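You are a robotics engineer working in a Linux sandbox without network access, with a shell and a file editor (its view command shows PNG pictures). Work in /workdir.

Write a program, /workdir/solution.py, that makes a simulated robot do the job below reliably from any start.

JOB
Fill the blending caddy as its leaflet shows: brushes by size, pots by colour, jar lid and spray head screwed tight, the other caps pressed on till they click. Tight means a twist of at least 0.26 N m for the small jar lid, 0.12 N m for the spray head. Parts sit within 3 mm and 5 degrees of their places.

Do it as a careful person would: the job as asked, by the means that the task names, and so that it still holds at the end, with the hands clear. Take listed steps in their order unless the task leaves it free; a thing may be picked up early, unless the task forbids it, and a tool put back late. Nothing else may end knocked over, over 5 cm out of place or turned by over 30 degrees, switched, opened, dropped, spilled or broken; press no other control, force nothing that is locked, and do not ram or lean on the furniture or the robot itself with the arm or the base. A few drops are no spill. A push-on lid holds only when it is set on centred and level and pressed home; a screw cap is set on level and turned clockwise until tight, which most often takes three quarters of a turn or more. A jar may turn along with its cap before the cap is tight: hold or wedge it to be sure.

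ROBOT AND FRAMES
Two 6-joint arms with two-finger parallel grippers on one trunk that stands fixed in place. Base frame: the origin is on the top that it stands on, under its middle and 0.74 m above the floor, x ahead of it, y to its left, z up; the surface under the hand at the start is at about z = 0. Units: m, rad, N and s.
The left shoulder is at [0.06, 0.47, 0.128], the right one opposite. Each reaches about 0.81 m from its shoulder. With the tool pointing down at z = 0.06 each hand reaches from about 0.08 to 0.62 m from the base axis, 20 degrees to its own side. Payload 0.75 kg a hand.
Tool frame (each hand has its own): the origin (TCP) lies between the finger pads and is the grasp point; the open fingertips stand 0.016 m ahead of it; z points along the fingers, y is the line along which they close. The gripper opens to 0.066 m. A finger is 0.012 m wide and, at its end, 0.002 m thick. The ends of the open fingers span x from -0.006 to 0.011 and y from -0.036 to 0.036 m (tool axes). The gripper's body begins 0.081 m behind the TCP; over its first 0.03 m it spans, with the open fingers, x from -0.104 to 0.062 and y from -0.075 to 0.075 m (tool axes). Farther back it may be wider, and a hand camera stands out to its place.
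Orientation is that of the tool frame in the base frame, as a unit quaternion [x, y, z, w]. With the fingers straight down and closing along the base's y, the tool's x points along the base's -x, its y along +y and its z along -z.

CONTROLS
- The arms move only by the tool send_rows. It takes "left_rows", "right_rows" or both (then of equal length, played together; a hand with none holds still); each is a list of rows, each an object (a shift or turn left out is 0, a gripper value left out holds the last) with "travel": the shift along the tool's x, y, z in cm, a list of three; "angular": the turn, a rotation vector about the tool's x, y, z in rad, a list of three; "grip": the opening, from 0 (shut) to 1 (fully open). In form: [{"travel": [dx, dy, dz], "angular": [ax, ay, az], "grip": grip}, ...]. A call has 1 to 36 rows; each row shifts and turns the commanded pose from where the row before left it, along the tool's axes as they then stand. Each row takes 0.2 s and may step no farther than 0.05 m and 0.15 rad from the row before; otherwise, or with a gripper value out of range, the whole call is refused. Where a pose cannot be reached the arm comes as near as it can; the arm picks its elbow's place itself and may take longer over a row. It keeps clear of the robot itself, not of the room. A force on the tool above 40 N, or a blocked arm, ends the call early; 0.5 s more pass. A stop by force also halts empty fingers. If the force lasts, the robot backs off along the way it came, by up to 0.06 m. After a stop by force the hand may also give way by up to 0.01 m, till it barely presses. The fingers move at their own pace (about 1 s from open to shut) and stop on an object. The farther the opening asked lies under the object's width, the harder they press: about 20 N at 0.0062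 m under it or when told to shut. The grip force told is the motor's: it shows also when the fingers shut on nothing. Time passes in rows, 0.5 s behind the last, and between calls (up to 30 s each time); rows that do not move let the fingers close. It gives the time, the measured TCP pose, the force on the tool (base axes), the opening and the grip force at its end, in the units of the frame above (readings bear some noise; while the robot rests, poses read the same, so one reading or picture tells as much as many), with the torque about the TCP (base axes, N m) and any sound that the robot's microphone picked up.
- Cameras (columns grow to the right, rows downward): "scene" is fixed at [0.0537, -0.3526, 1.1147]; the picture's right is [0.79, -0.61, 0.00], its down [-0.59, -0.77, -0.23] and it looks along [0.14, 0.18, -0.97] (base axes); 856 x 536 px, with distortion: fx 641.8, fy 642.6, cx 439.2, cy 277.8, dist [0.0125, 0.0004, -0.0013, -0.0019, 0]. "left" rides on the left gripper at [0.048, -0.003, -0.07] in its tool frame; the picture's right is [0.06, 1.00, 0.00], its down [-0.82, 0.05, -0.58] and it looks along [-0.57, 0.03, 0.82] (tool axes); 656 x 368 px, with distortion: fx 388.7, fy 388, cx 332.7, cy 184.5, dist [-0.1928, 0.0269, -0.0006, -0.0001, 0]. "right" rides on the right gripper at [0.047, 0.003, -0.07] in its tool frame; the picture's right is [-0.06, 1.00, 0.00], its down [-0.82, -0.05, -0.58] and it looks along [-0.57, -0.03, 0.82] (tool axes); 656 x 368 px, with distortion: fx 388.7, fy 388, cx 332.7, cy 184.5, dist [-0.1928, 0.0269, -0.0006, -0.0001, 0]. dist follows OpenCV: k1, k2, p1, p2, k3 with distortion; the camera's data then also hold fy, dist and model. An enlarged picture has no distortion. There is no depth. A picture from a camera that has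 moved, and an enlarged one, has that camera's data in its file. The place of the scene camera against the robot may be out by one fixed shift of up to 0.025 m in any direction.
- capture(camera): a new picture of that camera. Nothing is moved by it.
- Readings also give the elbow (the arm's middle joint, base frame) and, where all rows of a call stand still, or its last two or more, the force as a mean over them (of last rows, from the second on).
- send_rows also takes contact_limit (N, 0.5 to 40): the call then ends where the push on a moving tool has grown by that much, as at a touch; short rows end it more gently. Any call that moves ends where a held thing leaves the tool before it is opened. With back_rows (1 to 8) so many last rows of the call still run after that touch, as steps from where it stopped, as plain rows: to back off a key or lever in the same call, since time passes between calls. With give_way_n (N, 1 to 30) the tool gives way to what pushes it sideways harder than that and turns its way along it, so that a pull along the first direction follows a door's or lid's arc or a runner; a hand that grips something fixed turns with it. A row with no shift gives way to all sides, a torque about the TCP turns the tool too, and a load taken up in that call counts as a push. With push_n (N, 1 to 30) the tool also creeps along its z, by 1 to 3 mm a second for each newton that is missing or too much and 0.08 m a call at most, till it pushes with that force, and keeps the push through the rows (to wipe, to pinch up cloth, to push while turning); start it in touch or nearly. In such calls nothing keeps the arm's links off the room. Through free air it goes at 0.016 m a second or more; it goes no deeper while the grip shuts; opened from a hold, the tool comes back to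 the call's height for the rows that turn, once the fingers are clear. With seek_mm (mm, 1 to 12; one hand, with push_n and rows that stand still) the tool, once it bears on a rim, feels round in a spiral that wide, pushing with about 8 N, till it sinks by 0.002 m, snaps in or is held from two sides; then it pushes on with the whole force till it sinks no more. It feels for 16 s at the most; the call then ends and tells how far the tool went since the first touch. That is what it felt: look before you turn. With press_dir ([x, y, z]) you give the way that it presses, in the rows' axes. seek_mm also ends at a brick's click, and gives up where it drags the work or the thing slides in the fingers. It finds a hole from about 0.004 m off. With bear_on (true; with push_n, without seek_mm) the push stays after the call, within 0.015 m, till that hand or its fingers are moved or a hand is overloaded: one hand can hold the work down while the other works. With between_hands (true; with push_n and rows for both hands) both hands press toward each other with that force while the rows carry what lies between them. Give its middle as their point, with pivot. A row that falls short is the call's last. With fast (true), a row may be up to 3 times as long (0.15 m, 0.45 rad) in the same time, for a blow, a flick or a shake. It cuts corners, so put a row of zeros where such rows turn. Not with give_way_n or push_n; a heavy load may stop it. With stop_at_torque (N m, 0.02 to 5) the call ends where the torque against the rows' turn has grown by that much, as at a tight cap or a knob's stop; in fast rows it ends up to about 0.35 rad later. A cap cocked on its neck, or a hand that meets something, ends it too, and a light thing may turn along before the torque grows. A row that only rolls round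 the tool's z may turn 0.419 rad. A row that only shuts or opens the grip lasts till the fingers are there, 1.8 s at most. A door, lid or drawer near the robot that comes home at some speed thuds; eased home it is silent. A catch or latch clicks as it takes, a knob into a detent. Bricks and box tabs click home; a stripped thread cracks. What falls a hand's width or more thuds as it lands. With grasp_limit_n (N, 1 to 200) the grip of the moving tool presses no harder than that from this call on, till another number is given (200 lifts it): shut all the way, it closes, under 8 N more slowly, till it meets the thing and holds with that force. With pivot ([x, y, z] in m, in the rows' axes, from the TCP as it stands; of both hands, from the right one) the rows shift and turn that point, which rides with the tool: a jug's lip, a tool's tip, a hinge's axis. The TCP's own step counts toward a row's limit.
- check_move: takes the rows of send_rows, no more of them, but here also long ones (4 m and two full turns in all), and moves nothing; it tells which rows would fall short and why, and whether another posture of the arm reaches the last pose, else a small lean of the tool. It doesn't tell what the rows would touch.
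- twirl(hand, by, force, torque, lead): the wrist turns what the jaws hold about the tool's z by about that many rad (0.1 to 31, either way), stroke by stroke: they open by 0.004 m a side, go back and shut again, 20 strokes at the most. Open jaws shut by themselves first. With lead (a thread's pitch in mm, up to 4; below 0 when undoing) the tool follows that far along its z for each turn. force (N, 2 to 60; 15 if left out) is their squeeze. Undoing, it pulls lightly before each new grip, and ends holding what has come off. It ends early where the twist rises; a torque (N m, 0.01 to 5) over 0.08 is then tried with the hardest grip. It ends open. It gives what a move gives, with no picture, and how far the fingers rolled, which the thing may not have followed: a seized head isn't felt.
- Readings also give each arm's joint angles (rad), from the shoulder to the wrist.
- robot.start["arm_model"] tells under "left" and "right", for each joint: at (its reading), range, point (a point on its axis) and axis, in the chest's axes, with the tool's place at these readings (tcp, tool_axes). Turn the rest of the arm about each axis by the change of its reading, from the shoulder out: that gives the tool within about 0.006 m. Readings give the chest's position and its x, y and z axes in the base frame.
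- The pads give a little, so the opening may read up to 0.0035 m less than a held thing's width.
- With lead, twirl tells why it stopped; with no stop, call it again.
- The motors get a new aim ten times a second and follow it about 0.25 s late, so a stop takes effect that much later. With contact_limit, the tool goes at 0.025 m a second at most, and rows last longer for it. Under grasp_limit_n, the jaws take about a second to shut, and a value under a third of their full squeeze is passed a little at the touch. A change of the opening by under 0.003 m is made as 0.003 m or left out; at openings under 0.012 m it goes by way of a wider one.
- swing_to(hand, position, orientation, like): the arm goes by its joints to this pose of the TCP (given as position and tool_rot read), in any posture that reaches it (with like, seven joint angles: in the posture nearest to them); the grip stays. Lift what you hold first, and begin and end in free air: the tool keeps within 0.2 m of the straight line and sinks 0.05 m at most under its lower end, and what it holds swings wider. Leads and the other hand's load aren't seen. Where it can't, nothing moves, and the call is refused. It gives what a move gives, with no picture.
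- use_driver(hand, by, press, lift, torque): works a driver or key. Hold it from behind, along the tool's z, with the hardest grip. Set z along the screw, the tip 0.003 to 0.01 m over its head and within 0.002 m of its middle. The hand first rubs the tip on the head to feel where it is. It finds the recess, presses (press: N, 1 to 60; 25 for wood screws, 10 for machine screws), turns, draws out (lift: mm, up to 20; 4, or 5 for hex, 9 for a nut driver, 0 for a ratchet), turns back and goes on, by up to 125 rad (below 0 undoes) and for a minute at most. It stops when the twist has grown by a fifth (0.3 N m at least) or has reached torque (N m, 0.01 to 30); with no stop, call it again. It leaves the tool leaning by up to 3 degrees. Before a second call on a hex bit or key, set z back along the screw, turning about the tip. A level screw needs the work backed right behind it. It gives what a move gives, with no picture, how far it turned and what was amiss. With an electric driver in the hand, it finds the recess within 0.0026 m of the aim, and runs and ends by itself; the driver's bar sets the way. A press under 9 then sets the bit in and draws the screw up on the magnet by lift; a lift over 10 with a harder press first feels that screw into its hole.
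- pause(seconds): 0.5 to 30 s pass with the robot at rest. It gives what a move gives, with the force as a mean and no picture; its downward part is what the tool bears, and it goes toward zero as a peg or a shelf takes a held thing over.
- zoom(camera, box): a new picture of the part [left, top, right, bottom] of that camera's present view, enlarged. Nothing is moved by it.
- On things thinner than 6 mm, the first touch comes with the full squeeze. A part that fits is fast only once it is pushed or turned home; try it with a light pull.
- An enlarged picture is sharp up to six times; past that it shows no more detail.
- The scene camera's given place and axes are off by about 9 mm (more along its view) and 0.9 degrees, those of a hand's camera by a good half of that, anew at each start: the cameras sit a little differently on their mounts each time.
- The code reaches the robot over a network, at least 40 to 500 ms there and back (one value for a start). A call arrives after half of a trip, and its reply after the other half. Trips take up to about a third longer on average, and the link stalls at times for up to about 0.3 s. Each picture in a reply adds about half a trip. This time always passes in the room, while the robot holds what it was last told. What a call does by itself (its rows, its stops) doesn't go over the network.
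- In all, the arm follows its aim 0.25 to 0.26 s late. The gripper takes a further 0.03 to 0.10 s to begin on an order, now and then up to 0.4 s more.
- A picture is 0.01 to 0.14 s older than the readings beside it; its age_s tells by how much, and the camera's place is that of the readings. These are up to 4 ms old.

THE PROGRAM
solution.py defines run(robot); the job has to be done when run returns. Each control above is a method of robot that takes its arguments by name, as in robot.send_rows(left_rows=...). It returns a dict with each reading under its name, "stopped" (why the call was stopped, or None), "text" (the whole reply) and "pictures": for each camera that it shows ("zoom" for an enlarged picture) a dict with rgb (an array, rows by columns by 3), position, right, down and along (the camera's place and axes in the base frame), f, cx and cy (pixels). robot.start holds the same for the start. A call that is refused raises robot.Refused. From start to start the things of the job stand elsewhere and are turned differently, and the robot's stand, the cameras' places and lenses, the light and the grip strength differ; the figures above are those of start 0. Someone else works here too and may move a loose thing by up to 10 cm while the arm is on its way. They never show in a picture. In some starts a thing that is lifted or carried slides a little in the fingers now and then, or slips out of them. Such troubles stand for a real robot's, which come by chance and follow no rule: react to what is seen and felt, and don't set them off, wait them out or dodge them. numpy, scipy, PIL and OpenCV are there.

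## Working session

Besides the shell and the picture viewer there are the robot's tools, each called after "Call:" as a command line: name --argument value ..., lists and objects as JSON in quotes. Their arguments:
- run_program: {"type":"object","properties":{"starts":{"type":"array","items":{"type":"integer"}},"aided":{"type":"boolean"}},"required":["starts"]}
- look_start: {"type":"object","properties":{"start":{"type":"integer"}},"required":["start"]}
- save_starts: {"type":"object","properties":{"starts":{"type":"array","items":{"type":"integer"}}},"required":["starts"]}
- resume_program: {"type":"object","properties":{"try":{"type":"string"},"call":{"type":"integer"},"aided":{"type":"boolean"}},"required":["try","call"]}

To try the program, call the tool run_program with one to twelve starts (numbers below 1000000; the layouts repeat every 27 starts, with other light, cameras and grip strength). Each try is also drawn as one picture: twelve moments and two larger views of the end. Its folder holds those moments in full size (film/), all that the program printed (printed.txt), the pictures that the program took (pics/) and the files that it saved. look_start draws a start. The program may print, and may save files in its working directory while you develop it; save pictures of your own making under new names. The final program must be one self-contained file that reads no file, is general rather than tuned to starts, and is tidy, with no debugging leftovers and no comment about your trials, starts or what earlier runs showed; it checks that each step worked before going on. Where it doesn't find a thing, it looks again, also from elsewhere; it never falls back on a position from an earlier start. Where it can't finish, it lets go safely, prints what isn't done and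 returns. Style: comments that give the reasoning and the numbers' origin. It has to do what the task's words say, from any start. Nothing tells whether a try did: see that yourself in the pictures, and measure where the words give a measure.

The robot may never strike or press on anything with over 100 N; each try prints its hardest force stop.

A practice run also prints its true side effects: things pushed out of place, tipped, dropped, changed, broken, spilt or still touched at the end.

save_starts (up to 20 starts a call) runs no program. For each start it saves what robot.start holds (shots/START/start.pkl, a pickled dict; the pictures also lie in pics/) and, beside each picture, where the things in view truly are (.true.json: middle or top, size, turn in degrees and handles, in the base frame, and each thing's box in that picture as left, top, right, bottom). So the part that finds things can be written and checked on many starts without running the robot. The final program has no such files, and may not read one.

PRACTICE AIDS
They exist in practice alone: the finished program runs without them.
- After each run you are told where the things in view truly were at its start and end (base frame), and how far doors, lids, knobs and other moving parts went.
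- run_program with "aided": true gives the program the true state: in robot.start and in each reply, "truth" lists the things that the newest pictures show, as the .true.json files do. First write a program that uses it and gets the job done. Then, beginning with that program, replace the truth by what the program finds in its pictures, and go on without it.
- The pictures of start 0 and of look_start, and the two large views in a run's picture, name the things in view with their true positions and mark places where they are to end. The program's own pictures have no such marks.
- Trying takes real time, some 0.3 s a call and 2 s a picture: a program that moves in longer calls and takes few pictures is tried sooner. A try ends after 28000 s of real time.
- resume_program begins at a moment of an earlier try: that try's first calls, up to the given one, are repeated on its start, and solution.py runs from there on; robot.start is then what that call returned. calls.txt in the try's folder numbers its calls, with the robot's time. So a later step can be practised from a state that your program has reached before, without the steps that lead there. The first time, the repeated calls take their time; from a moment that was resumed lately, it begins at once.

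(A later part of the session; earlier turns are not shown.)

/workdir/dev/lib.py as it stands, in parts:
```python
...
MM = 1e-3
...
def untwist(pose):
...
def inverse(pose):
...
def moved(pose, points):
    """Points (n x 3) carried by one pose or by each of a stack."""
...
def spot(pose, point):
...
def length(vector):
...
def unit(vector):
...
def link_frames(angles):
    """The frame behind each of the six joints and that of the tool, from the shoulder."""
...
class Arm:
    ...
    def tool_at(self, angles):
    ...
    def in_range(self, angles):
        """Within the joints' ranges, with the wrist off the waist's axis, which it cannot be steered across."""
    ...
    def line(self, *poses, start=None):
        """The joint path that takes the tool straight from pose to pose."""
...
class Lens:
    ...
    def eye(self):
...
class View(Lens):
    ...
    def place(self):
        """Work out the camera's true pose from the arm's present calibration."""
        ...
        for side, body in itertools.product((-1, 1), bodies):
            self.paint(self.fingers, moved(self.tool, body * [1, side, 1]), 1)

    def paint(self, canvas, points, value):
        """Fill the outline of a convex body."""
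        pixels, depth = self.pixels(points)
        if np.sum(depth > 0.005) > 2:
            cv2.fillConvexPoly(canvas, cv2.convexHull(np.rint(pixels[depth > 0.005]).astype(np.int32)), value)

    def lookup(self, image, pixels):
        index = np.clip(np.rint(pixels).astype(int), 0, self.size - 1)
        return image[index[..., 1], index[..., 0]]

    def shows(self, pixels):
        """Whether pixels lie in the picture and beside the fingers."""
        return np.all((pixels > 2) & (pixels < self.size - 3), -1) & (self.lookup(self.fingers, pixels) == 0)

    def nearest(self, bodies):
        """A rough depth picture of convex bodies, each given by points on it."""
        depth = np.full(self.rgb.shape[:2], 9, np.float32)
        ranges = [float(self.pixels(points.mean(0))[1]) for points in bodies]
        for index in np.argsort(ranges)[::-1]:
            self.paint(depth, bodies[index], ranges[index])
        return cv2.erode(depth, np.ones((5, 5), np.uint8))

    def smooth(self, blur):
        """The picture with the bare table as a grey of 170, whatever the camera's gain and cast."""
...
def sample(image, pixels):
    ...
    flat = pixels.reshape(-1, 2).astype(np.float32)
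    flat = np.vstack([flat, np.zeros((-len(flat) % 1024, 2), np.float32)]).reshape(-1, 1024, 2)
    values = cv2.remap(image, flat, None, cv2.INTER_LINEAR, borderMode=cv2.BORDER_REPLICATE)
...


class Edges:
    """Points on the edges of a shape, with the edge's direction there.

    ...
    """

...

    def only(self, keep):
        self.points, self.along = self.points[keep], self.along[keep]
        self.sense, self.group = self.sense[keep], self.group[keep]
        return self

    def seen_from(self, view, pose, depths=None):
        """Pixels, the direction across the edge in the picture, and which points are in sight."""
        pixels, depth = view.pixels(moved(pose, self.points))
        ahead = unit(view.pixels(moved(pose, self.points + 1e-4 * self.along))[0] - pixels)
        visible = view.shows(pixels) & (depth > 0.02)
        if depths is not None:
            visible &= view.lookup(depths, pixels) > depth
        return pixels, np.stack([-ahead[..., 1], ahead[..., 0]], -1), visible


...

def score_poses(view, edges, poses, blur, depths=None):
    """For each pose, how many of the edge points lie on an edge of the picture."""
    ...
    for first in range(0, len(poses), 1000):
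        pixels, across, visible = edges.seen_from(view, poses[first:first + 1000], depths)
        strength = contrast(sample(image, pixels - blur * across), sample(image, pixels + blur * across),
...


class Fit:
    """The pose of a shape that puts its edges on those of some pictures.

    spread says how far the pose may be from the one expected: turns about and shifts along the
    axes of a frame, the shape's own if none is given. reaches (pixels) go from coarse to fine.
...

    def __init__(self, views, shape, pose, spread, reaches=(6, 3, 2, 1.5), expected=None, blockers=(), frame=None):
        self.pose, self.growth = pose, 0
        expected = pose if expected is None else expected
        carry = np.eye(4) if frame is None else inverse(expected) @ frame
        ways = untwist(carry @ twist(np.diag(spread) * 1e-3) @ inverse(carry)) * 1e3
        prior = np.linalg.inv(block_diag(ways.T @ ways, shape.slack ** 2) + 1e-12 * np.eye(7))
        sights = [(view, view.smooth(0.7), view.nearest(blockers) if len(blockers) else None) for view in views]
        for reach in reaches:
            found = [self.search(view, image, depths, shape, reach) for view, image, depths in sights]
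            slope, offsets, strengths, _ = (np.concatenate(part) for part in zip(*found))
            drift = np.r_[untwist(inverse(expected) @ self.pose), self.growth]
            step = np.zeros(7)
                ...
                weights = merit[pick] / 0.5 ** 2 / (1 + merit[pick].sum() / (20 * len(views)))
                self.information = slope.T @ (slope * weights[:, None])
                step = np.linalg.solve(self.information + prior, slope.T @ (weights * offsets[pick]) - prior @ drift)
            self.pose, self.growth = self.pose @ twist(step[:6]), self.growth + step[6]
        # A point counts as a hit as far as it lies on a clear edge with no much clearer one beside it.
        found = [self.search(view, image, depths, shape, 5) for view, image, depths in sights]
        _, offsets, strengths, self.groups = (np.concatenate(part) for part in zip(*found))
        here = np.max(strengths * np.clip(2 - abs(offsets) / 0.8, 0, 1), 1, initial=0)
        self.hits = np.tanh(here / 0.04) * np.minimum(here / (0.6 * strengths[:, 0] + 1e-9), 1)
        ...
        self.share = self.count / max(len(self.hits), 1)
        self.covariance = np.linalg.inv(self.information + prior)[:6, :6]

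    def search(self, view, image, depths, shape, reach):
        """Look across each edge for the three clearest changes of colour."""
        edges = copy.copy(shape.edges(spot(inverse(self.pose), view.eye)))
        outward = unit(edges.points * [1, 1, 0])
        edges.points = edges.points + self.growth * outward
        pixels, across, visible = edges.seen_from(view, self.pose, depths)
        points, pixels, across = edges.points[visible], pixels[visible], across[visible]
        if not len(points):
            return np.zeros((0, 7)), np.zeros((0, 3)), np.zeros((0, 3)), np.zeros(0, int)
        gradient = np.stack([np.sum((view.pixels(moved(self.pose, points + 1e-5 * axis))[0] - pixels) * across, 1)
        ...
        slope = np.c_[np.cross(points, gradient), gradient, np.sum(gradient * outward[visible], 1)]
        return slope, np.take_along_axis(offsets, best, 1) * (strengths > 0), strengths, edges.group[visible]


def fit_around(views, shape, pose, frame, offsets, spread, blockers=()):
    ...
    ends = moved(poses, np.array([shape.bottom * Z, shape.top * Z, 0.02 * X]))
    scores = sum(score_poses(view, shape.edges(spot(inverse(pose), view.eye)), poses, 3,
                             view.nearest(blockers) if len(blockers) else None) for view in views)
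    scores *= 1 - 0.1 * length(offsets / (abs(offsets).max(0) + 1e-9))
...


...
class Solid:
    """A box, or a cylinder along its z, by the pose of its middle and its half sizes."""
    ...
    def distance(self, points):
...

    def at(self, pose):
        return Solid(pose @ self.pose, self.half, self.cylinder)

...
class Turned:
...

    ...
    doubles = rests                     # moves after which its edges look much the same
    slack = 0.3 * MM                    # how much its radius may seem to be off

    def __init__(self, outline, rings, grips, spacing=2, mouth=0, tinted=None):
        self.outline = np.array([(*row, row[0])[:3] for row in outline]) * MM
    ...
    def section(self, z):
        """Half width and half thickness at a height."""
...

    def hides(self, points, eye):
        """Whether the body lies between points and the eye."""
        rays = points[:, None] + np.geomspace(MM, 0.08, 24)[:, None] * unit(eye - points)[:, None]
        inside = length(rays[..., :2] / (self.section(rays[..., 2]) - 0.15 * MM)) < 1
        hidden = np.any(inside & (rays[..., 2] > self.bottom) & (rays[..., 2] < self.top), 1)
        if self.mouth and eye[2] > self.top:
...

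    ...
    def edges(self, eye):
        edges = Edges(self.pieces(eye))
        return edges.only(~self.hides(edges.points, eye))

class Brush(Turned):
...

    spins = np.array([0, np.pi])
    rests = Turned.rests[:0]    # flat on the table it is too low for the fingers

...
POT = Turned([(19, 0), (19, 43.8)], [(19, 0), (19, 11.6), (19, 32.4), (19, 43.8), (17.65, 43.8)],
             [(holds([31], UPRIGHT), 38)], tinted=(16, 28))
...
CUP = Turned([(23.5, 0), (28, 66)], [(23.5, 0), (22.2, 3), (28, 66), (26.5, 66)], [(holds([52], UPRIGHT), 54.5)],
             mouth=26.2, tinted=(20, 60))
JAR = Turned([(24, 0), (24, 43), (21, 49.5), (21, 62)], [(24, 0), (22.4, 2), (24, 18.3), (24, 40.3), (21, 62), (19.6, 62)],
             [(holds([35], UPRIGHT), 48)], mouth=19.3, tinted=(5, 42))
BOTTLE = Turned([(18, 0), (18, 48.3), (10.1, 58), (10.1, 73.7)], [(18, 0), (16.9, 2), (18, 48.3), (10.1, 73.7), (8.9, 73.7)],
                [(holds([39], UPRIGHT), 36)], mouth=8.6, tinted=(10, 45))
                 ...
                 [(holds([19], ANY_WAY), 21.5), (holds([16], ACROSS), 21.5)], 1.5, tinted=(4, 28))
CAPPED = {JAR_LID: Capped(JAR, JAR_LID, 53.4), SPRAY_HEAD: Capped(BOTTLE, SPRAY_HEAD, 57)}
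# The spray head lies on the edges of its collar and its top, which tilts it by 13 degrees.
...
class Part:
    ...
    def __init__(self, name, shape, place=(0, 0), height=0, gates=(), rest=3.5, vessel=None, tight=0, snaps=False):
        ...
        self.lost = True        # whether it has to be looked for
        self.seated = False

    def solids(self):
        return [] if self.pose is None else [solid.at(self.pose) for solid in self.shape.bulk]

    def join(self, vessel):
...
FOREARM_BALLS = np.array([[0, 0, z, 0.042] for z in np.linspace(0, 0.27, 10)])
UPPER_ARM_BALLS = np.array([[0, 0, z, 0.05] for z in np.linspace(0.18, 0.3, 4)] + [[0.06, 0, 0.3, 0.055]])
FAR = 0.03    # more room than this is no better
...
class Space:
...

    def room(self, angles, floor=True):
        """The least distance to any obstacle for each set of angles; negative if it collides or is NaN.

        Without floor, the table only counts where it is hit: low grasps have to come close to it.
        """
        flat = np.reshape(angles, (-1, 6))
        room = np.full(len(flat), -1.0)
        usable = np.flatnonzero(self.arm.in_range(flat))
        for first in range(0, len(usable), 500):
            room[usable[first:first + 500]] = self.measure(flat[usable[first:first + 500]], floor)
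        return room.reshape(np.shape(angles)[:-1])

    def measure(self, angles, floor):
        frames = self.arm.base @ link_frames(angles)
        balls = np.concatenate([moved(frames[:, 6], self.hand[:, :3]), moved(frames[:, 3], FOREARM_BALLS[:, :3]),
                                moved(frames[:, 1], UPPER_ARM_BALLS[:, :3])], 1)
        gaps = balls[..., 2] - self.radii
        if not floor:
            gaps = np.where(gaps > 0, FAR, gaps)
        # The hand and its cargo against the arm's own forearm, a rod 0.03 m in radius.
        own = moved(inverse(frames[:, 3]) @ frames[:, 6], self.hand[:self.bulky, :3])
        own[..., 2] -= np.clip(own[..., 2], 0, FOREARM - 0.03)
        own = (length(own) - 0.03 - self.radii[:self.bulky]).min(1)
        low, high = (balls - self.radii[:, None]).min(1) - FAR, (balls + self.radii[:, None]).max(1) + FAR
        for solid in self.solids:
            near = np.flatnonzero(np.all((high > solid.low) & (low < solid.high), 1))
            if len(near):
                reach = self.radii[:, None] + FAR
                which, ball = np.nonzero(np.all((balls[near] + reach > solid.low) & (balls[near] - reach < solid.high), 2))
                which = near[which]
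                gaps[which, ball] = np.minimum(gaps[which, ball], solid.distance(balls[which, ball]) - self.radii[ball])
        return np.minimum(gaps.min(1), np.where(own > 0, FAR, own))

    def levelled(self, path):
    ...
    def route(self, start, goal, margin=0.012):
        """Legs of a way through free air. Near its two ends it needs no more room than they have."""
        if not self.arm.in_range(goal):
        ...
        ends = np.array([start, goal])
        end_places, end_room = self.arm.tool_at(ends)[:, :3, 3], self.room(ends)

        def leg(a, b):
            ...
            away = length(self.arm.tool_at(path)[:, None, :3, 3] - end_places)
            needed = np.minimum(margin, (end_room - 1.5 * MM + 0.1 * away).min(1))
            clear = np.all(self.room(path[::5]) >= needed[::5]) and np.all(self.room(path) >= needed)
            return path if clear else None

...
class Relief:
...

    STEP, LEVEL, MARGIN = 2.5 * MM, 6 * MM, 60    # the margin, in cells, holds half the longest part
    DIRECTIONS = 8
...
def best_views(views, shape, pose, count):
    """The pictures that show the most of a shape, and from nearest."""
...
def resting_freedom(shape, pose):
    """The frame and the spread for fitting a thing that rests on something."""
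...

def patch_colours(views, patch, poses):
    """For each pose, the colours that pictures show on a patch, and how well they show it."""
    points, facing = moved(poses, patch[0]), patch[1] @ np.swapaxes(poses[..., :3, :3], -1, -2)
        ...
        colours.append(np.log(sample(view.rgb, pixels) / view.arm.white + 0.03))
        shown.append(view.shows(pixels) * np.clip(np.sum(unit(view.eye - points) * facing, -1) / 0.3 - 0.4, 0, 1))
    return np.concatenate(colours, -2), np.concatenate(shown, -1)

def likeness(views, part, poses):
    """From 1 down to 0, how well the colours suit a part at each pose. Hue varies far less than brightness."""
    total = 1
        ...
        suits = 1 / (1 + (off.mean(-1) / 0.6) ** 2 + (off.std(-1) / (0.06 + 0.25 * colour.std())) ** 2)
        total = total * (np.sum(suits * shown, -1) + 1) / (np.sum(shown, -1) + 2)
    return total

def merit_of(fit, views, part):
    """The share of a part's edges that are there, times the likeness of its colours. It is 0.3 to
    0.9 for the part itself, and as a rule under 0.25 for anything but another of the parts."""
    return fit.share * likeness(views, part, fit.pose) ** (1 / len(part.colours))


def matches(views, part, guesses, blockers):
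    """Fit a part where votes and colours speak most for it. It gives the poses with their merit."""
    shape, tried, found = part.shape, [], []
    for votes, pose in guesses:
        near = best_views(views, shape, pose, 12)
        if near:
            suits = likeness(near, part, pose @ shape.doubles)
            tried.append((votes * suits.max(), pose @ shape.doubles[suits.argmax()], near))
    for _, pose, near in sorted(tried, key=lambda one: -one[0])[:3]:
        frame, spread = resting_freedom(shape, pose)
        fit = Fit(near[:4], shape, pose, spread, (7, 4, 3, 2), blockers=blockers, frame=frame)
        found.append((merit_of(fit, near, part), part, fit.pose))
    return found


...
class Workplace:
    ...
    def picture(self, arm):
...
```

```bash
cd /workdir; cat dev/trace.py; cat dev/e12.py | head -70
```

```text
# ---- tracing (development only) ----
import builtins
class G: aims = 0; robot = None; log = None; raw = None; n = 0; fits = []; truth = {}; troubles = []; stats = []; job = None
def say(*a):
    builtins.print(f'c{G.robot.calls} t{G.robot.now:.0f}', *a, file=G.log, flush=True)
def print(*a):
    G.troubles.append(f'c{G.robot.calls} ' + ' '.join(map(str, a))); say('!!!', *a)
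def mm(v): return '(' + ' '.join(f'{x * 1e3:.1f}' for x in np.ravel(v)) + ')'
def dg(v): return '(' + ' '.join(f'{x / DEG:.1f}' for x in np.ravel(v)) + ')'
def lean_of(h): return np.degrees(np.arctan2(-(h.pose[2, 0]), -h.pose[2, 2]))
def extra(r): return ' | '.join(l for l in r['text'].split('\n') if l and not l.startswith(('left', 'right', 'chest', 'time', 'truth')))[:200]
def wrap(cls, name):
    def deco(g):
        f = getattr(cls, name); setattr(cls, name, lambda self, *a, **k: g(f, self, *a, **k))
    return deco
_fit2 = Fit.__init__
def _fit3(self, views, shape, *a, **k):
    _fit2(self, views, shape, *a, **k); self.shape = shape; G.fits = G.fits[-12:] + [self]
Fit.__init__ = _fit3
def shot(tag, view, *pairs):
    im = None
    for shape, pose, col in pairs: im = overlay(view, shape, pose, im, col)
    cv2.imwrite(f'c{view.call:04d}_{tag}.jpg', im[:, :, ::-1], [cv2.IMWRITE_JPEG_QUALITY, 85])
def fit_of(pose):
    return next((f for f in G.fits[::-1] if np.allclose(f.pose, pose, atol=1e-7)), G.fits[-1])
def q(f): return f'{f.count:.0f}/{len(f.hits)}'
@wrap(Workplace, 'picture')
def _(f, w, arm):
    v = f(w, arm); v.call = G.robot.calls; t = G.robot.last.get('truth', []); t = t['things'] if isinstance(t, dict) else t
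    for x in t: G.truth[x['name']] = x
    if w.stocked: KEPT.append(dict(call=v.call, readings=v.readings, opening=v.opening, arm=arm.name, truth=t, caddy=w.caddy, held=arm.held and arm.held.name, grasp=arm.grasp, first=arm.first_grasp))
    return v
KEPT = []
@wrap(Arm, 'take_readings')
def _(f, arm, r):
    f(arm, r)
    if G.raw: builtins.print(f'c{G.robot.calls} t{G.robot.now:.1f} {arm.name[0]} {sys._getframe(2).f_code.co_name} at {mm(arm.tool[:3, 3])} miss {mm((arm.tool - arm.tool_at(getattr(arm, "goal", arm.angles)))[:3, 3])} F {r[arm.name + "_ft_force"]} M {r[arm.name + "_moment"]} w {arm.opening * 1e3:.1f} {r[arm.name + "_finger_force"]} {extra(r)}', file=G.raw, flush=True)
    if G.log and 'heard' in r['text']: say('   ', [l for l in r['text'].split('\n') if 'heard' in l])
import sys
@wrap(Hands, 'sight_part')
def _(f, w, v, part):
    before = part.pose
    try: pose = f(w, v, part)
    except Trouble:
        shot('lost', v, (part.shape, before, (255, 0, 0))); raise
    ft = fit_of(pose); say(f'  sight {q(ft)} merit {merit_of(ft, [v], part):.2f} moved {mm((pose - before)[:3, 3])} turned {dg(untwist(pose @ inverse(before))[:3])}')
    shot('part', v, (part.shape, before, (255, 0, 0)), (part.shape, pose, (0, 255, 0))); return pose
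@wrap(Hands, 'take')
def _(f, w, part, hold):
    arm = hold.arm; say(f' take {part.name} {arm.name} lean {lean_of(hold):.0f} head {heading(hold.pose[:3, 1]) / DEG:.0f} w {hold.width * 1e3:.1f} gap {hold.gap * 1e3:.1f} at {mm(part.pose[:3, 3])}')
    f(w, part, hold); say(f'  held w {arm.opening * 1e3:.1f} off {mm(untwist(arm.grasp @ arm.hold.pose)[3:])} ease {arm.ease(arm.angles):.1f}'); return arm
@wrap(Hands, 'sight_held')
def _(f, w, arm, v):
    before = arm.grasp; f(w, arm, v); ft = fit_of(v.tool @ arm.grasp); d = untwist(shift(-PAD) @ arm.grasp @ inverse(before) @ shift(PAD))
    say(f'  in hand {q(ft)} slip {dg(d[:3])} {mm(d[3:])} w {arm.opening * 1e3:.1f}'); G.held = [(arm.held.shape, v.tool @ before, (255, 0, 0)), (ft.shape, ft.pose, (0, 255, 0))]; shot('held', v, *G.held)
@wrap(Hands, 'sight_caddy')
def _(f, w, arm, v):
    before = w.caddy; pose = f(w, arm, v); ft = G.fits[-1]; s = arm.held.seat if arm.held else np.eye(4)
    say(f'  caddy {q(ft)} seat moved {mm((ft.pose @ s - before @ s)[:3, 3])}'); shot('held', v, *G.held, (CADDY, pose, (0, 255, 255))); return pose
@wrap(Hands, 'descend')
def _(f, w, arm, tool, touch):
    h = f(w, arm, tool, touch); say(f'  descend touch {touch * 1e3:.0f} -> {h * 1e3:.1f} side {mm((arm.tool - tool)[:2, 3])}' + (' BLOCKED' if h > arm.held.rest else ' AIR' if h == DEEPEST else '')); return h
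@wrap(Arm, 'seek')
def _(f, arm):
    before = arm.tool; f(arm); say('  seek', mm((arm.tool - before)[:3, 3]), extra(G.robot.last)); G.stats.append('seek:' + arm.held.name)
@wrap(Fitter, 'press')
def _(f, w, arm, tool):
    was = clicked(arm); f(w, arm, tool); say(f'  press (clicked before {was}) -> {clicked(arm)} at {mm((arm.tool - tool)[:3, 3])}')
@wrap(Fitter, 'insert')
def _(f, w, arm, seat):
    G.aims = 0; say(f' insert {arm.held.name} ease {arm.ease(arm.angles):.1f}')
    try: f(w, arm, seat)
    finally:
        if G.aims > 1: G.stats.append(f'{arm.held.name}x{G.aims}')
@wrap(Fitter, 'aim')
def _(f, w, arm, seat):
    G.aims += 1; return f(w, arm, seat)
@wrap(Fitter, 'run_down')
def _(f, w, arm):
    z = arm.tool[2, 3]; f(w, arm); say(f'  run down: sunk {(z - arm.tool[2, 3]) * 1e3:.1f} to {mm((arm.tool @ arm.grasp - w.seat_of(arm.held))[:3, 3])}')
@wrap(Fitter, 'sight_foot')
def _(f, w, helper, vessel, pose):
    new = f(w, helper, vessel, pose); ft = G.fits[-1]; say(f'  foot {q(ft)} moved {mm((ft.pose - pose)[:3, 3])}'); shot('foot', ft.views[0], (vessel.shape, pose, (255, 0, 0)), (vessel.shape, ft.pose, (0, 255, 0))); return new
@wrap(Arm, 'roll')
def _(f, arm, angle):
    m = f(arm, angle); G.rolls.append(f'{m:.2f}' if angle > .1 else f'f{m:.2f}' if angle > 0 else '/'); return m
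@wrap(Fitter, 'twist_tight')
def _(f, w, arm, helper):
    G.rolls = []; r = 0
    try: r = f(w, arm, helper); return r
    finally: say('  twist', ' '.join(G.rolls), f'=> {r:.2f}'); G.stats.append(f'T{r:.2f}')
@wrap(Job, 'sight_seated')
def _(f, w, arm, part):
    try: f(w, arm, part)
    finally:
        ft = G.fits[-1]; d = untwist(inverse(w.seat_of(part)) @ ft.pose); v = ft.views[0]
        say(f'  seated {q(ft)} merit {merit_of(ft, [v], part):.2f} off {mm(d[3:])} {dg(d[:3])}'); shot('seated', v, (part.shape, w.seat_of(part), (255, 0, 0)), (part.shape, ft.pose, (0, 255, 0)))
@wrap(Workplace, 'search')
def _(f, w, part):
    before = {p: p.pose for p in w.parts.values()}; say('search', part.name)
    try: f(w, part)
    finally: say(' found', {p.name: mm((p.pose - b)[:3, 3]) for p, b in before.items() if b is not None and (p is part or length((p.pose - b)[:3, 3]) > .003)})
def save(w):
    keep = w.views, w.sightings, w.random; w.views, w.sightings, w.random = [], [], None
    dump(f'w{G.robot.calls}.pkl', w); w.views, w.sightings, w.random = keep
for _name in ('install', 'stage'):
    @wrap(Job, _name)
    def _(f, w, part, name=_name):
        if name == 'install': say('==', part.name); save(w)
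        return f(w, part)
@wrap(Job, 'prepare')
def _(f, w):
    G.job = w
    if RESUME is None: f(w); say('prepared', [p.name for p in w.parts.values() if p.lost], w.wall); save(w)
def judge():
    """Offsets of the parts from their seats by the last truth (aided runs only)."""
    if not G.truth: return ''
    w = G.job; r = G.robot.capture(camera='scene'); t = r.get('truth', []); t = t['things'] if isinstance(t, dict) else t
    for x in t: G.truth[x['name']] = x
    pickle.dump((G.truth, w.caddy), open('end.pkl', 'wb'))
    c = G.truth['blending caddy']; frame = w.caddy.copy(); frame[:2, 3] = c['centre'][:2]; out = []
    for name, x in G.truth.items():
        key = name.replace('blending ', '').replace('paint ', '').replace('small mist ', '').replace('small retarder ', '').replace('rinse ', '').replace('brush bridge', 'bridge').replace('pot lid', 'lid')
        part = leaflet_parts().get(key)
        if part is None: continue
        d = spot(inverse(frame), x['centre']) - spot(part.seat, part.shape.top / 2 * Z); off = length(d[:2]) / MM
        yaw = (x['yaw'] - heading(frame[:3, 0]) / DEG + 45) % 90 - 45
        if 'brush' in key: out.append(f'{key[:3]} {off:.1f}/{x["tilt"]}/{yaw:.0f}')
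        elif off > 2.2 or x['tilt'] > 2 or abs(d[2]) > 2 * MM: out.append(f'{key} {mm(d)}/{x["tilt"]}')
    return ' | '.join(out)
RESUME = None
_run, _Job = run, Job
def run(robot):
    global Job
    G.robot = Spy(robot); G.log, G.raw = open('log.txt', 'w'), open('raw.txt', 'w'); t = time.process_time()
    if RESUME:
        w = undump(RESUME, G.robot); w.random = np.random.default_rng(2); G.robot.calls = int(RESUME.split('/w')[-1][:-4]); w.robot = G.robot
        for a in w.arms: a.robot = G.robot
        Job = lambda robot: w
    try: _run(G.robot)
    except Exception: builtins.print(traceback.format_exc()[-1200:]); traceback.print_exc(file=G.log)
    pickle.dump(KEPT, open('kept.pkl', 'wb'))
    with contextlib.suppress(Exception): builtins.print(judge())
    builtins.print(G.robot.stamp(), f'cpu {time.process_time() - t:.0f}', ' '.join(G.stats)); builtins.print('\n'.join(G.troubles)[-1200:])


def hook(self, arm, tool, height, side, tilt=12 * DEG, out=4.5 * MM, back=3.5 * MM):
    base = shift(height * Z) @ tool
    lip = (base @ arm.grasp)[:3, 3] + 10.5 * MM * side
    def pose(aside, up, angle):
        return shift(aside * side + up * MM * Z) @ about(lip, twist(np.r_[angle * np.cross(Z, side), 0, 0, 0])) @ base
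    def tell(tag):
        d = spot(arm.tool @ inverse(base), lip) - lip
        return f'{tag}({d @ side * 1e3:.1f} {d @ np.cross(Z, side) * 1e3:.1f} {d[2] * 1e3:.1f})'
    out_ = []
    arm.follow(arm.line(pose(0, 4, 0), pose(out, 3, tilt)), speed=0.5, free=False)
    for up in (1, -0.5, -2):
        arm.guide(pose(out, up, tilt))
    out_.append(tell('low'))
    for aside in np.linspace(out, -back, 5)[1:]:
        arm.guide(pose(aside, -2, tilt))
    out_.append(tell('swept'))
    for share in (0.7, 0.4, 0.1, -0.2):
        arm.guide(pose(-back, -1.5, tilt * share), touching=share < 0.5)
        out_.append(tell(''))
    arm.guide(pose(-back, -3.5, -0.2 * tilt), touching=True)
    arm.guide(pose(0, -4, 0), touching=True)
    out_.append(tell('in'))
    say('  rock', *out_)

def fill(self):
    arm = next(a for a in self.arms if a.held is not None); part = arm.held; res = []
    tool0 = self.aim(arm, part.seat)
    rim = self.descend(arm, shift(3 * MM * X) @ tool0, 66 * MM)
    for k, nudge in enumerate(np.vstack([0 * Z, 0 * Z, 0 * Z, 0 * Z, 1.5 * MM * circle(5), 2.5 * MM * circle(7)])):
        tool = shift(nudge) @ tool0
        arm.follow(arm.line(shift((rim + 10 * MM) * Z) @ tool), speed=0.3, free=False)
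        for up in (7, 4): arm.guide(shift((rim + up * MM) * Z) @ tool)
        side = turn(2, k * 90 * DEG)[:3, :3] @ unit(np.cross(Z, arm.tool[:3, 1]))
        hook(self, arm, tool, rim, side)
        h = (arm.tool - tool)[2, 3]
        res.append(f'{(h - rim) * 1e3:.0f}')
    print(f'lean {lean_of(arm.hold):.0f} rim {rim * 1e3:.1f}', *res)
    arm.follow(arm.line(shift(100 * MM * Z) @ tool), speed=0.3)
    self.parts = {}
Job.fill = fill
Job.withdraw = lambda self: None
import glob
RESUME = sorted(glob.glob('/workdir/runs/049_start12/w*.pkl'), key=lambda f: int(f.split('/w')[-1][:-4]))[-1]
```

```bash
cd /workdir; cat tmp/evfit.py; cat tmp/sub.py; grep -n "expected\|blockers\|nearest(" src/*.py | grep -v "^src/30"; for f in runs/047*/printed.txt; do head -1 $f | cut -c1-200; done
```

```text
"""offline: close look + first in-hand fit of each directly installed part, against truth"""
import sys, os, re, glob, json, importlib
sys.path[:0] = ['/workdir/dev', '/workdir/tmp']
L = importlib.import_module(os.environ.get('LIB', 'lib')); globals().update(vars(L)); __name__ = '__main__'
NAMES = {'bridge': 'brush bridge', 'cup': 'rinse cup', 'jar': 'small retarder jar', 'bottle': 'small mist bottle'}
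def tname(n): return NAMES.get(n) or (n.replace('brush', 'blending brush') if 'brush' in n else n.replace(' pot', ' paint pot') if 'pot' in n else n.replace(' lid', ' pot lid'))
def mm(v): return '(' + ' '.join(f'{x * 1e3:5.1f}' for x in np.ravel(v)) + ')'
def cases(run, only=None):
    d = f'/workdir/runs/{run}'; K = pickle.load(open(d + '/kept.pkl', 'rb'))
    pics = sorted([p for p in glob.glob(d + '/pics/*.png') if 'scene' not in p], key=lambda p: int(os.path.basename(p).split('_')[0]))[-len(K):]
    for k, p in zip(K, pics): k['pic'] = p
    log = open(d + '/log.txt').read().split('\n')
    for i, l in enumerate(log):
        m = re.match(r'c(\d+) t\d+ == (.*)', l)
        if not m or (only and not re.search(only, m[2])): continue
        c, name = int(m[1]), m[2]
        seg = list(itertools.takewhile(lambda s: '==' not in s, log[i + 1:]))
        ks = [k for k in K if k['call'] > c][:2]
        s = [re.search(r'sight.*moved \((.*)\) turned \((.*)\)', x) for x in seg]; s = [x for x in s if x]
        if not s or len(ks) < 2 or ks[1]['held'] != name: continue
        w = undump(d + f'/w{c}.pkl'); part = w.parts[name]
        yield w, part, ks, np.array(s[0][1].split(), float) * MM, np.array(s[0][2].split(), float) * DEG, [x for x in seg if 'take' in x][0]
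def view_of(w, k):
    arm = getattr(w, k['arm']); j = json.load(open(k['pic'][:-4] + '.json')); j['rgb'] = cv2.imread(k['pic'])[:, :, ::-1]
    arm.readings, arm.opening = k['readings'], k['opening']; return arm, View(j, arm)
def truth(k, name):
    t = [t for t in k['truth'] if t['name'] == tname(name)]
    return np.array(t[0]['centre']) if t else np.full(3, np.nan)
if __name__ == '__main__' and sys.argv[0].endswith('evfit.py'):
    E = []; CT = {}
    for run in sys.argv[2:]: CT[run] = np.array([t['centre'] for k in pickle.load(open(f'/workdir/runs/{run}/kept.pkl', 'rb')) for t in k['truth'] if t['name'] == 'blending caddy'][0]) * [1, 1, 0]
    for run in sys.argv[2:]:
        for w, part, (k0, k1), mv, tn, take in cases(run, sys.argv[1]):
            mid = (part.shape.top + part.shape.bottom) / 2 * Z
            prior = part.pose; old = shift(mv) @ about(prior[:3, 3], twist(np.r_[tn, 0, 0, 0])) @ prior
            arm, v = view_of(w, k0)
            try: new = w.sight_part(v, part)
            except Trouble: print(run, part.name, 'LOST'); continue
            arm, v1 = view_of(w, k1); arm.held = part; part.pose = None
            width = float(re.search(r' w ([\d.]+)', take)[1]) * MM; arm.hold = Hold(arm, None, width, 0)
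            # the hand would have gone to the new pose: the error of that pose moves into the grasp
            spin = np.eye(4)
            first = k1['first']; tool0 = old @ inverse(first) if len(part.shape.spins) <= 2 else None
            if tool0 is not None:
                arm.first_grasp = pinched(inverse(tool0) @ new, inverse(first))
            else: arm.first_grasp = first
            arm.grasp = arm.first_grasp; w.sight_held(arm, v1)
            d = untwist(shift(-PAD) @ arm.grasp @ inverse(arm.first_grasp) @ shift(PAD))
            t0, t1 = truth(k0, part.name), truth(k1, part.name)
            off = w.caddy[:3, 3] - CT[run]; t0, t1 = t0 + off, t1 + off
            e = [spot(prior, mid) - t0, spot(new, mid) - t0, spot(v1.tool @ arm.first_grasp, mid) - t1, spot(v1.tool @ arm.grasp, mid) - t1]; E.append(e)
            print(run[-2:], f'{part.name:12s}', re.search(r'lean (\S+)', take)[1].rjust(3), 'survey', mm(e[0]), 'close', mm(e[1]), 'first', mm(e[2]), 'held', mm(e[3]), f'swing {d[1] / DEG:4.1f}')
    E = np.array(E); print('mean', mm(np.nanmean(E, 0)), '\nstd ', mm(np.nanstd(E, 0)))
def sub(path, old, new):
    path='/workdir/'+path; s=open(path).read()
    assert s.count(old)==1, (path, old, s.count(old))
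    open(path,'w').write(s.replace(old,new))
src/65_relief.py:141:def matches(views, part, guesses, blockers):
src/65_relief.py:151:        fit = Fit(near[:4], shape, pose, spread, (7, 4, 3, 2), blockers=blockers, frame=frame)
src/70_cell.py:52:    def blockers(self, *without):
src/70_cell.py:207:            candidates += matches(relief.views, part, guesses[part.shape] + unmoved, self.blockers(*parts))
src/80_hands.py:187:                         self.blockers(part))
src/80_hands.py:234:                  blockers=self.blockers() + [solid.corners for solid in arm.cargo()], frame=shift(view.tool[:3, 3] * [1, 1, 0]))
src/90_job.py:237:                  blockers=self.blockers(part))
whi 3.2/0/0 | gre 3.1/0/-2 | blu 2.0/2/0 | red 1.5/0/1 | bla 1.4/0/1
whi 1.3/1/-1 | gre 1.7/0/-0 | blu 3.5/3/1 | red 3.2/3/2 | bla 3.9/3/-0
whi 1.4/0/-0 | gre 3.4/3/1 | blu 2.4/3/1 | red 1.4/0/1 | bla 0.9/0/1
white pot (290.1 40.3 -12.1)/0 | teal pot (236.9 300.0 -12.1)/0 | blue pot (205.9 101.2 -12.1)/0 | purple pot (161.1 38.2 -12.1)/0 | bottle (1.1 2.0 -0.1)/0 | whi 0.5/0/-1 | gre 4.3/3/-1 | blu 0.5/0/-
white pot (-84.8 40.7 -10.5)/0 | teal pot (-120.9 -124.3 -10.5)/0 | blue pot (-212.0 -28.5 -10.5)/0 | purple pot (-356.7 14.0 -10.5)/0 | bottle (-215.9 -252.6 -10.5)/0 | jar (-363.3 89.3 -10.6)/0 | cu
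whi 1.4/2/3 | gre 2.0/0/0 | blu 2.2/2/0 | red 2.2/0/2 | bla 2.3/2/0
whi 1.6/0/-0 | gre 3.5/3/-5 | blu 2.7/2/-0 | red 3.3/2/-0 | bla 3.1/3/-0
white pot (-87.1 48.2 -12.0)/0 | teal pot (-181.3 -135.6 -12.0)/0 | blue pot (-253.7 -50.6 -12.0)/0 | purple pot (-368.2 31.7 -12.0)/0 | bottle (-277.6 -248.7 -12.0)/0 | jar (-380.5 84.4 -12.1)/0 | wh
white pot (-153.0 61.3 -11.9)/0 | teal pot (-195.2 -97.7 -11.9)/0 | blue pot (-158.2 -104.8 -11.9)/0 | purple pot (-290.1 9.3 -11.9)/0 | bottle (105.6 -262.0 -11.9)/0 | jar (-311.9 56.4 -12.0)/0 | cup
whi 1.6/0/-1 | gre 1.8/0/1 | blu 2.4/2/0 | red 2.5/2/0 | bla 1.1/0/-1
whi 0.7/0/-1 | gre 1.1/0/1 | blu 1.6/2/1 | red 1.9/1/1 | bla 1.9/1/-1 | blue lid (-404.8 -157.8 -47.1)/0
white pot (100.4 -111.1 -12.0)/0 | teal pot (193.1 -98.7 -12.0)/0 | blue pot (38.5 -131.8 -12.0)/0 | purple pot (5.6 -237.5 -12.0)/0 | bottle (-246.4 -134.9 -11.9)/0 | jar (-183.4 -487.9 -12.1)/0 | cu
```

```bash
cd /workdir/tmp; cp ../dev/lib.py lib_old.py; cat > ed11.py <<'EOF'
from sub import sub
# ---------------- 30_view
sub('src/30_view.py', '''            self.paint(self.fingers, moved(self.tool, body * [1, side, 1]), 1)

    def paint(self, canvas, points, value):
        """Fill the outline of a convex body."""
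        pixels, depth = self.pixels(points)
        if np.sum(depth > 0.005) > 2:
            cv2.fillConvexPoly(canvas, cv2.convexHull(np.rint(pixels[depth > 0.005]).astype(np.int32)), value)

    def lookup(self, image, pixels):
        index = np.clip(np.rint(pixels).astype(int), 0, self.size - 1)
        return image[index[..., 1], index[..., 0]]

    def shows(self, pixels):
        """Whether pixels lie in the picture and beside the fingers."""
        return np.all((pixels > 2) & (pixels < self.size - 3), -1) & (self.lookup(self.fingers, pixels) == 0)

    def nearest(self, bodies):
        """A rough depth picture of convex bodies, each given by points on it."""
        depth = np.full(self.rgb.shape[:2], 9, np.float32)
        ranges = [float(self.pixels(points.mean(0))[1]) for points in bodies]
        for index in np.argsort(ranges)[::-1]:
            self.paint(depth, bodies[index], ranges[index])
        return cv2.erode(depth, np.ones((5, 5), np.uint8))
''', '''            pixels, depth = self.pixels(moved(self.tool, body * [1, side, 1]))
            if np.sum(depth > 0.005) > 2:
                cv2.fillConvexPoly(self.fingers, cv2.convexHull(np.rint(pixels[depth > 0.005]).astype(np.int32)), 1)

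    def shows(self, pixels):
        """Whether pixels lie in the picture and beside the fingers."""
        index = np.clip(np.rint(pixels).astype(int), 0, self.size - 1)
        return np.all((pixels > 2) & (pixels < self.size - 3), -1) & (self.fingers[index[..., 1], index[..., 0]] == 0)
''')
sub('src/30_view.py', '''class Edges:
''', '''def hidden(points, eye, solids):
    """Whether one of some solids lies between points and an eye. What they just stand on doesn't count."""
    ends = np.array(np.broadcast_arrays(points + 1.5 * MM * unit(eye - points), eye))
    low, high = ends.reshape(-1, 3).min(0, initial=9), ends.reshape(-1, 3).max(0, initial=-9)
    behind = np.zeros(ends.shape[1:-1], bool)
    for solid in solids:
        if np.all((solid.low < high) & (solid.high > low)):
            behind |= solid.crosses(ends)
    return behind


class Edges:
''')
sub('src/30_view.py', '''        self.points, self.along = self.points[keep], self.along[keep]
        self.sense, self.group = self.sense[keep], self.group[keep]
        return self

    def seen_from(self, view, pose, depths=None):
        """Pixels, the direction across the edge in the picture, and which points are in sight."""
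        pixels, depth = view.pixels(moved(pose, self.points))
        ahead = unit(view.pixels(moved(pose, self.points + 1e-4 * self.along))[0] - pixels)
        visible = view.shows(pixels) & (depth > 0.02)
        if depths is not None:
            visible &= view.lookup(depths, pixels) > depth
        return pixels, np.stack([-ahead[..., 1], ahead[..., 0]], -1), visible
''', '''        some = copy.copy(self)
        some.points, some.along, some.sense, some.group = (values[keep] for values in (self.points, self.along, self.sense, self.group))
        return some

    def seen_from(self, view, pose):
        """Pixels, the direction across the edge in the picture, and which points are in the picture."""
        pixels, depth = view.pixels(moved(pose, self.points))
        ahead = unit(view.pixels(moved(pose, self.points + 1e-4 * self.along))[0] - pixels)
        return pixels, np.stack([-ahead[..., 1], ahead[..., 0]], -1), view.shows(pixels) & (depth > 0.02)


def open_edges(view, shape, pose, blockers):
    """The edges of a shape that neither it nor other solids hide from a camera."""
    edges = shape.edges(spot(inverse(pose), view.eye))
    return edges.only(~hidden(moved(pose, edges.points), view.eye, blockers))
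''')
sub('src/30_view.py', '''def score_poses(view, edges, poses, blur, depths=None):''', '''def score_poses(view, edges, poses, blur):''')
sub('src/30_view.py', '''poses[first:first + 1000], depths)''', '''poses[first:first + 1000])''')
sub('src/30_view.py', '''    flat = np.vstack([flat, np.zeros((-len(flat) % 1024, 2), np.float32)]).reshape(-1, 1024, 2)''',
 '''    flat = np.vstack([flat, np.zeros((1024 - len(flat) % 1024, 2), np.float32)]).reshape(-1, 1024, 2)''')
sub('src/30_view.py', '''    spread says how far the pose may be from the one expected: turns about and shifts along the''',
 '''    spread says how far the pose may be from the one given: turns about and shifts along the''')
sub('src/30_view.py', '''reaches=(6, 3, 2, 1.5), expected=None, blockers=(), frame=None):
        self.pose, self.growth = pose, 0
        expected = pose if expected is None else expected
        carry = np.eye(4) if frame is None else inverse(expected) @ frame''', '''reaches, blockers=(), frame=None):
        self.pose, self.growth, self.blockers = pose, 0, blockers
        carry = np.eye(4) if frame is None else inverse(pose) @ frame''')
sub('src/30_view.py', '''        sights = [(view, view.smooth(0.7), view.nearest(blockers) if len(blockers) else None) for view in views]
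        for reach in reaches:
            found = [self.search(view, image, depths, shape, reach) for view, image, depths in sights]
            slope, offsets, strengths, _ = (np.concatenate(part) for part in zip(*found))
            drift = np.r_[untwist(inverse(expected) @ self.pose), self.growth]''', '''        images = [view.smooth(0.7) for view in views]

        def search(reach):
            found = [self.search(view, image, shape, reach) for view, image in zip(views, images)]
            return (np.concatenate(column) for column in zip(*found))

        for reach in reaches:
            slope, offsets, strengths = search(reach)
            drift = np.r_[untwist(inverse(pose) @ self.pose), self.growth]''')
sub('src/30_view.py', '''                self.information = slope.T @ (slope * weights[:, None])
                step = np.linalg.solve(self.information + prior,''', '''                information = slope.T @ (slope * weights[:, None]) + prior
                step = np.linalg.solve(information,''')
sub('src/30_view.py', '''        found = [self.search(view, image, depths, shape, 5) for view, image, depths in sights]
        _, offsets, strengths, self.groups = (np.concatenate(part) for part in zip(*found))
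''', '''        _, offsets, strengths = search(5)
''')
sub('src/30_view.py', '''np.linalg.inv(self.information + prior)[:6, :6]

    def search(self, view, image, depths, shape, reach):
        """Look across each edge for the three clearest changes of colour."""
        edges = copy.copy(shape.edges(spot(inverse(self.pose), view.eye)))''', '''np.linalg.inv(information)[:6, :6]

    def search(self, view, image, shape, reach):
        """Look across each edge for the three clearest changes of colour. It tells how each point
        moves across its edge with the pose, and how far off and how clear the changes are."""
        edges = open_edges(view, shape, self.pose, self.blockers)''')
sub('src/30_view.py', '''edges.seen_from(view, self.pose, depths)''', '''edges.seen_from(view, self.pose)''')
sub('src/30_view.py', '''np.zeros((0, 3)), np.zeros((0, 3)), np.zeros(0, int)''', '''np.zeros((0, 3)), np.zeros((0, 3))''')
sub('src/30_view.py', ''', strengths, edges.group[visible]''', ''', strengths''')
sub('src/30_view.py', '''    scores = sum(score_poses(view, shape.edges(spot(inverse(pose), view.eye)), poses, 3,
                             view.nearest(blockers) if len(blockers) else None) for view in views)''',
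 '''    scores = sum(score_poses(view, open_edges(view, shape, pose, blockers), poses, 3) for view in views)''')
# ---------------- 40_shapes
sub('src/40_shapes.py', '''    def at(self, pose):
        return Solid(''', '''    def crosses(self, ends):
        """Whether it is in the way of straight lines between two sets of ends, with 0.5 mm to spare."""
        start, end = (ends - self.pose[:3, 3]) @ self.pose[:3, :3] / (self.half + 0.5 * MM)
        way = end - start + 1e-9
        # Along each of its axes, a line is within it for a stretch: the middle and half length of that.
        middle, half = -start / way, 1 / abs(way)
        if self.cylinder:
            across = np.sum(way[..., :2] ** 2, -1, keepdims=True)
            middle[..., :2] = -np.sum(start[..., :2] * way[..., :2], -1, keepdims=True) / across
            miss = length((start + middle * way)[..., :2])[..., None]
            half[..., :2] = np.sqrt(np.maximum(1 - miss ** 2, 0) / across)
        return np.maximum((middle - half).max(-1), 0) < np.minimum((middle + half).min(-1), 1)

    def at(self, pose):
        return Solid(''')
sub('src/40_shapes.py', '''    slack = 0.3 * MM                    # how much its radius may seem to be off
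''', '''    slack = 0.3 * MM                    # how much its radius may seem to be off
    graze = 0.15                        # seen at less of a slant, the rings on its wall run together
''')
sub('src/40_shapes.py', '''    def hides(self, points, eye):
        """Whether the body lies between points and the eye."""
        rays = points[:, None] + np.geomspace(MM, 0.08, 24)[:, None] * unit(eye - points)[:, None]
        inside = length(rays[..., :2] / (self.section(rays[..., 2]) - 0.15 * MM)) < 1
''', '''    def hides(self, points, eye, slants):
        """Whether the body lies between points and the eye, or within some slant of that line."""
        steps = np.geomspace(MM, 0.08, 24)[:, None]
        rays = points[:, None] + steps * unit(eye - points)[:, None]
        grown = np.minimum(slants[:, None, None] * steps, 1.5 * MM) - 0.15 * MM
        inside = length(rays[..., :2] / (self.section(rays[..., 2]) + grown)) < 1
''')
sub('src/40_shapes.py', '''self.hides(edges.points, eye))''', '''self.hides(edges.points, eye, self.graze * (edges.group < len(self.rings))))''')
sub('src/40_shapes.py', '''    spins = np.array([0, np.pi])
''', '''    spins, graze = np.array([0, np.pi]), 0
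''')
sub('src/40_shapes.py', '''CAPPED = {''', '''VESSELS = POT, CUP, JAR, BOTTLE
CAPPED = {''')
sub('src/40_shapes.py', '''        self.seated = False

    def solids''', '''        self.seated = False
        self.bar = 0.2          # the merit that a close look has to find for it to count as there
        self.touch_ups = 4      # how often it may still be taken again to be stood straighter

    def solids''')
# ---------------- 50_space
sub('src/50_space.py', '''    def room(self, angles, floor=True):
        """The least distance to any obstacle for each set of angles; negative if it collides or is NaN.

        Without floor, the table only counts where it is hit: low grasps have to come close to it.
        """
        flat = np.reshape(angles, (-1, 6))
        room = np.full(len(flat), -1.0)
        usable = np.flatnonzero(self.arm.in_range(flat))
        for first in range(0, len(usable), 500):
            room[usable[first:first + 500]] = self.measure(flat[usable[first:first + 500]], floor)
        return room.reshape(np.shape(angles)[:-1])

    def measure(self, angles, floor):
        frames = self.arm.base @ link_frames(angles)
        balls = np.concatenate([moved(frames[:, 6], self.hand[:, :3]), moved(frames[:, 3], FOREARM_BALLS[:, :3]),
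                                moved(frames[:, 1], UPPER_ARM_BALLS[:, :3])], 1)
        gaps = balls[..., 2] - self.radii
        if not floor:
            gaps = np.where(gaps > 0, FAR, gaps)
''', '''    def room(self, angles, floor=True, allowed=0):
        """For each set of angles the least gap to any obstacle, over what is allowed for each;
        negative if it collides or is NaN.

        Without floor, the table only counts where it is hit: low grasps have to come close to it.
        """
        flat = np.reshape(angles, (-1, 6))
        room = np.full(len(flat), -1.0)
        usable = np.flatnonzero(self.arm.in_range(flat))
        for some in np.split(usable, range(500, len(usable), 500)):
            room[some] = (self.gaps(flat[some], floor) - (allowed[some] if np.ndim(allowed) else allowed)).min(1)
        return room.reshape(np.shape(angles)[:-1])

    def gaps(self, angles, floor=True):
        """For each set of angles, the gaps to each solid, to the table and to the arm itself."""
        frames = self.arm.base @ link_frames(angles)
        balls = np.concatenate([moved(frames[:, 6], self.hand[:, :3]), moved(frames[:, 3], FOREARM_BALLS[:, :3]),
                                moved(frames[:, 1], UPPER_ARM_BALLS[:, :3])], 1)
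        gaps = np.full((len(angles), len(self.solids) + 2), FAR)
        table = (balls[..., 2] - self.radii).min(1)
        gaps[:, -2] = np.where(floor | (table < 0), table, FAR)
''')
sub('src/50_space.py', '''        own = (length(own) - 0.03 - self.radii[:self.bulky]).min(1)
''', '''        own = (length(own) - 0.03 - self.radii[:self.bulky]).min(1)
        gaps[:, -1] = np.where(own < 0, own, FAR)
''')
sub('src/50_space.py', '''        for solid in self.solids:
            near = np.flatnonzero(np.all((high > solid.low) & (low < solid.high), 1))
            if len(near):
                reach = self.radii[:, None] + FAR
                which, ball = np.nonzero(np.all((balls[near] + reach > solid.low) & (balls[near] - reach < solid.high), 2))
                which = near[which]
                gaps[which, ball] = np.minimum(gaps[which, ball], solid.distance(balls[which, ball]) - self.radii[ball])
        return np.minimum(gaps.min(1), np.where(own > 0, FAR, own))
''', '''        for index, solid in enumerate(self.solids):
            near = np.flatnonzero(np.all((high > solid.low) & (low < solid.high), 1))
            if len(near):
                reach = self.radii[:, None] + FAR
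                which, ball = np.nonzero(np.all((balls[near] + reach > solid.low) & (balls[near] - reach < solid.high), 2))
                apart = np.full((len(near), len(self.radii)), FAR)
                apart[which, ball] = solid.distance(balls[near[which], ball]) - self.radii[ball]
                gaps[near, index] = apart.min(1)
        return gaps
''')
sub('src/50_space.py', '''        """Legs of a way through free air. Near its two ends it needs no more room than they have."""''',
 '''        """Legs of a way through free air. Near its two ends, it may come as close to each thing as they are."""''')
sub('src/50_space.py', '''        end_places, end_room = self.arm.tool_at(ends)[:, :3, 3], self.room(ends)
''', '''        end_places, end_gaps = self.arm.tool_at(ends)[:, :3, 3], self.gaps(ends)
        # What an end does not touch is given no more room than the nearest such thing has.
        end_gaps = np.minimum(end_gaps, np.where(end_gaps > 3 * MM, end_gaps, FAR).min(1, keepdims=True))
''')
sub('src/50_space.py', '''            needed = np.minimum(margin, (end_room - 1.5 * MM + 0.1 * away).min(1))
            clear = np.all(self.room(path[::5]) >= needed[::5]) and np.all(self.room(path) >= needed)
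''', '''            needed = np.minimum(margin, (end_gaps - 1.5 * MM + 0.1 * away[..., None]).min(1))
            clear = all(self.room(path[::step], allowed=needed[::step]).min() >= 0 for step in (5, 1))
''')
# ---------------- 65_relief
sub('src/65_relief.py', '''2.5 * MM, 6 * MM, 60    # the margin, in cells, holds half the longest part''', '''2.5 * MM, 6 * MM, 72    # the margin, in cells, holds half the caddy''')
sub('src/65_relief.py', '''def patch_colours(views, patch, poses):''', '''def patch_colours(views, patch, poses, blockers):''')
sub('src/65_relief.py', '''        shown.append(view.shows(pixels) * np.clip(np.sum(unit(view.eye - points) * facing, -1) / 0.3 - 0.4, 0, 1))''',
 '''        shown.append((view.shows(pixels) & ~hidden(points, view.eye, blockers))
                     * np.clip(np.sum(unit(view.eye - points) * facing, -1) / 0.3 - 0.4, 0, 1))''')
sub('src/65_relief.py', '''def likeness(views, part, poses):
    """From 1 down to 0, how well the colours suit a part at each pose. Hue varies far less than brightness."""''',
 '''def likeness(views, part, poses, blockers=(), unseen=0.5):
    """From 1 down to 0, how well the colours suit a part at each pose; unseen is what a patch
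    counts that no picture shows. Hue varies far less than brightness."""''')
sub('src/65_relief.py', '''patch_colours(views, patch, poses)
''', '''patch_colours(views, patch, poses, blockers)
''')
sub('src/65_relief.py', '''(np.sum(suits * shown, -1) + 1)''', '''(np.sum(suits * shown, -1) + 2 * unseen)''')
sub('src/65_relief.py', '''def merit_of(fit, views, part):''', '''def merit_of(fit, views, part, unseen=0.5):''')
sub('src/65_relief.py', '''likeness(views, part, fit.pose) ** (1 / len(part.colours))


def matches(views, part, guesses, blockers):
    """Fit a part where votes and colours speak most for it. It gives the poses with their merit."""
    shape, tried, found = part.shape, [], []
    for votes, pose in guesses:
        near = best_views(views, shape, pose, 12)
        if near:
            suits = likeness(near, part, pose @ shape.doubles)
            tried.append((votes * suits.max(), pose @ shape.doubles[suits.argmax()], near))
    for _, pose, near in sorted(tried, key=lambda one: -one[0])[:3]:
        frame, spread = resting_freedom(shape, pose)
        fit = Fit(near[:4], shape, pose, spread, (7, 4, 3, 2), blockers=blockers, frame=frame)
        found.append((merit_of(fit, near, part), part, fit.pose))
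    return found
''', '''likeness(views, part, fit.pose, fit.blockers, unseen) ** (1 / len(part.colours))


def match(views, part, pose, blockers):
    """Fit a part near a pose. It gives the merit and the pose; the merit is None if no picture shows the place."""
    near = best_views(views, part.shape, pose, 12)
    if not near:
        return None, pose
    frame, spread = resting_freedom(part.shape, pose)
    fit = Fit(near[:4], part.shape, pose, spread, (7, 4, 3, 2), blockers, frame)
    return merit_of(fit, near, part), fit.pose


def likeliest(views, part, guesses):
    """The three poses for a part that votes and colours speak most for."""
    shape, ranked = part.shape, []
    for votes, pose in guesses:
        near = best_views(views, shape, pose, 12)
        if near:
            suits = likeness(near, part, pose @ shape.doubles)
            ranked.append((votes * suits.max(), pose @ shape.doubles[suits.argmax()]))
    return [pose for _, pose in sorted(ranked, key=lambda one: -one[0])[:3]]
''')
EOF
python3 ed11.py
```

```text
(no output)
```

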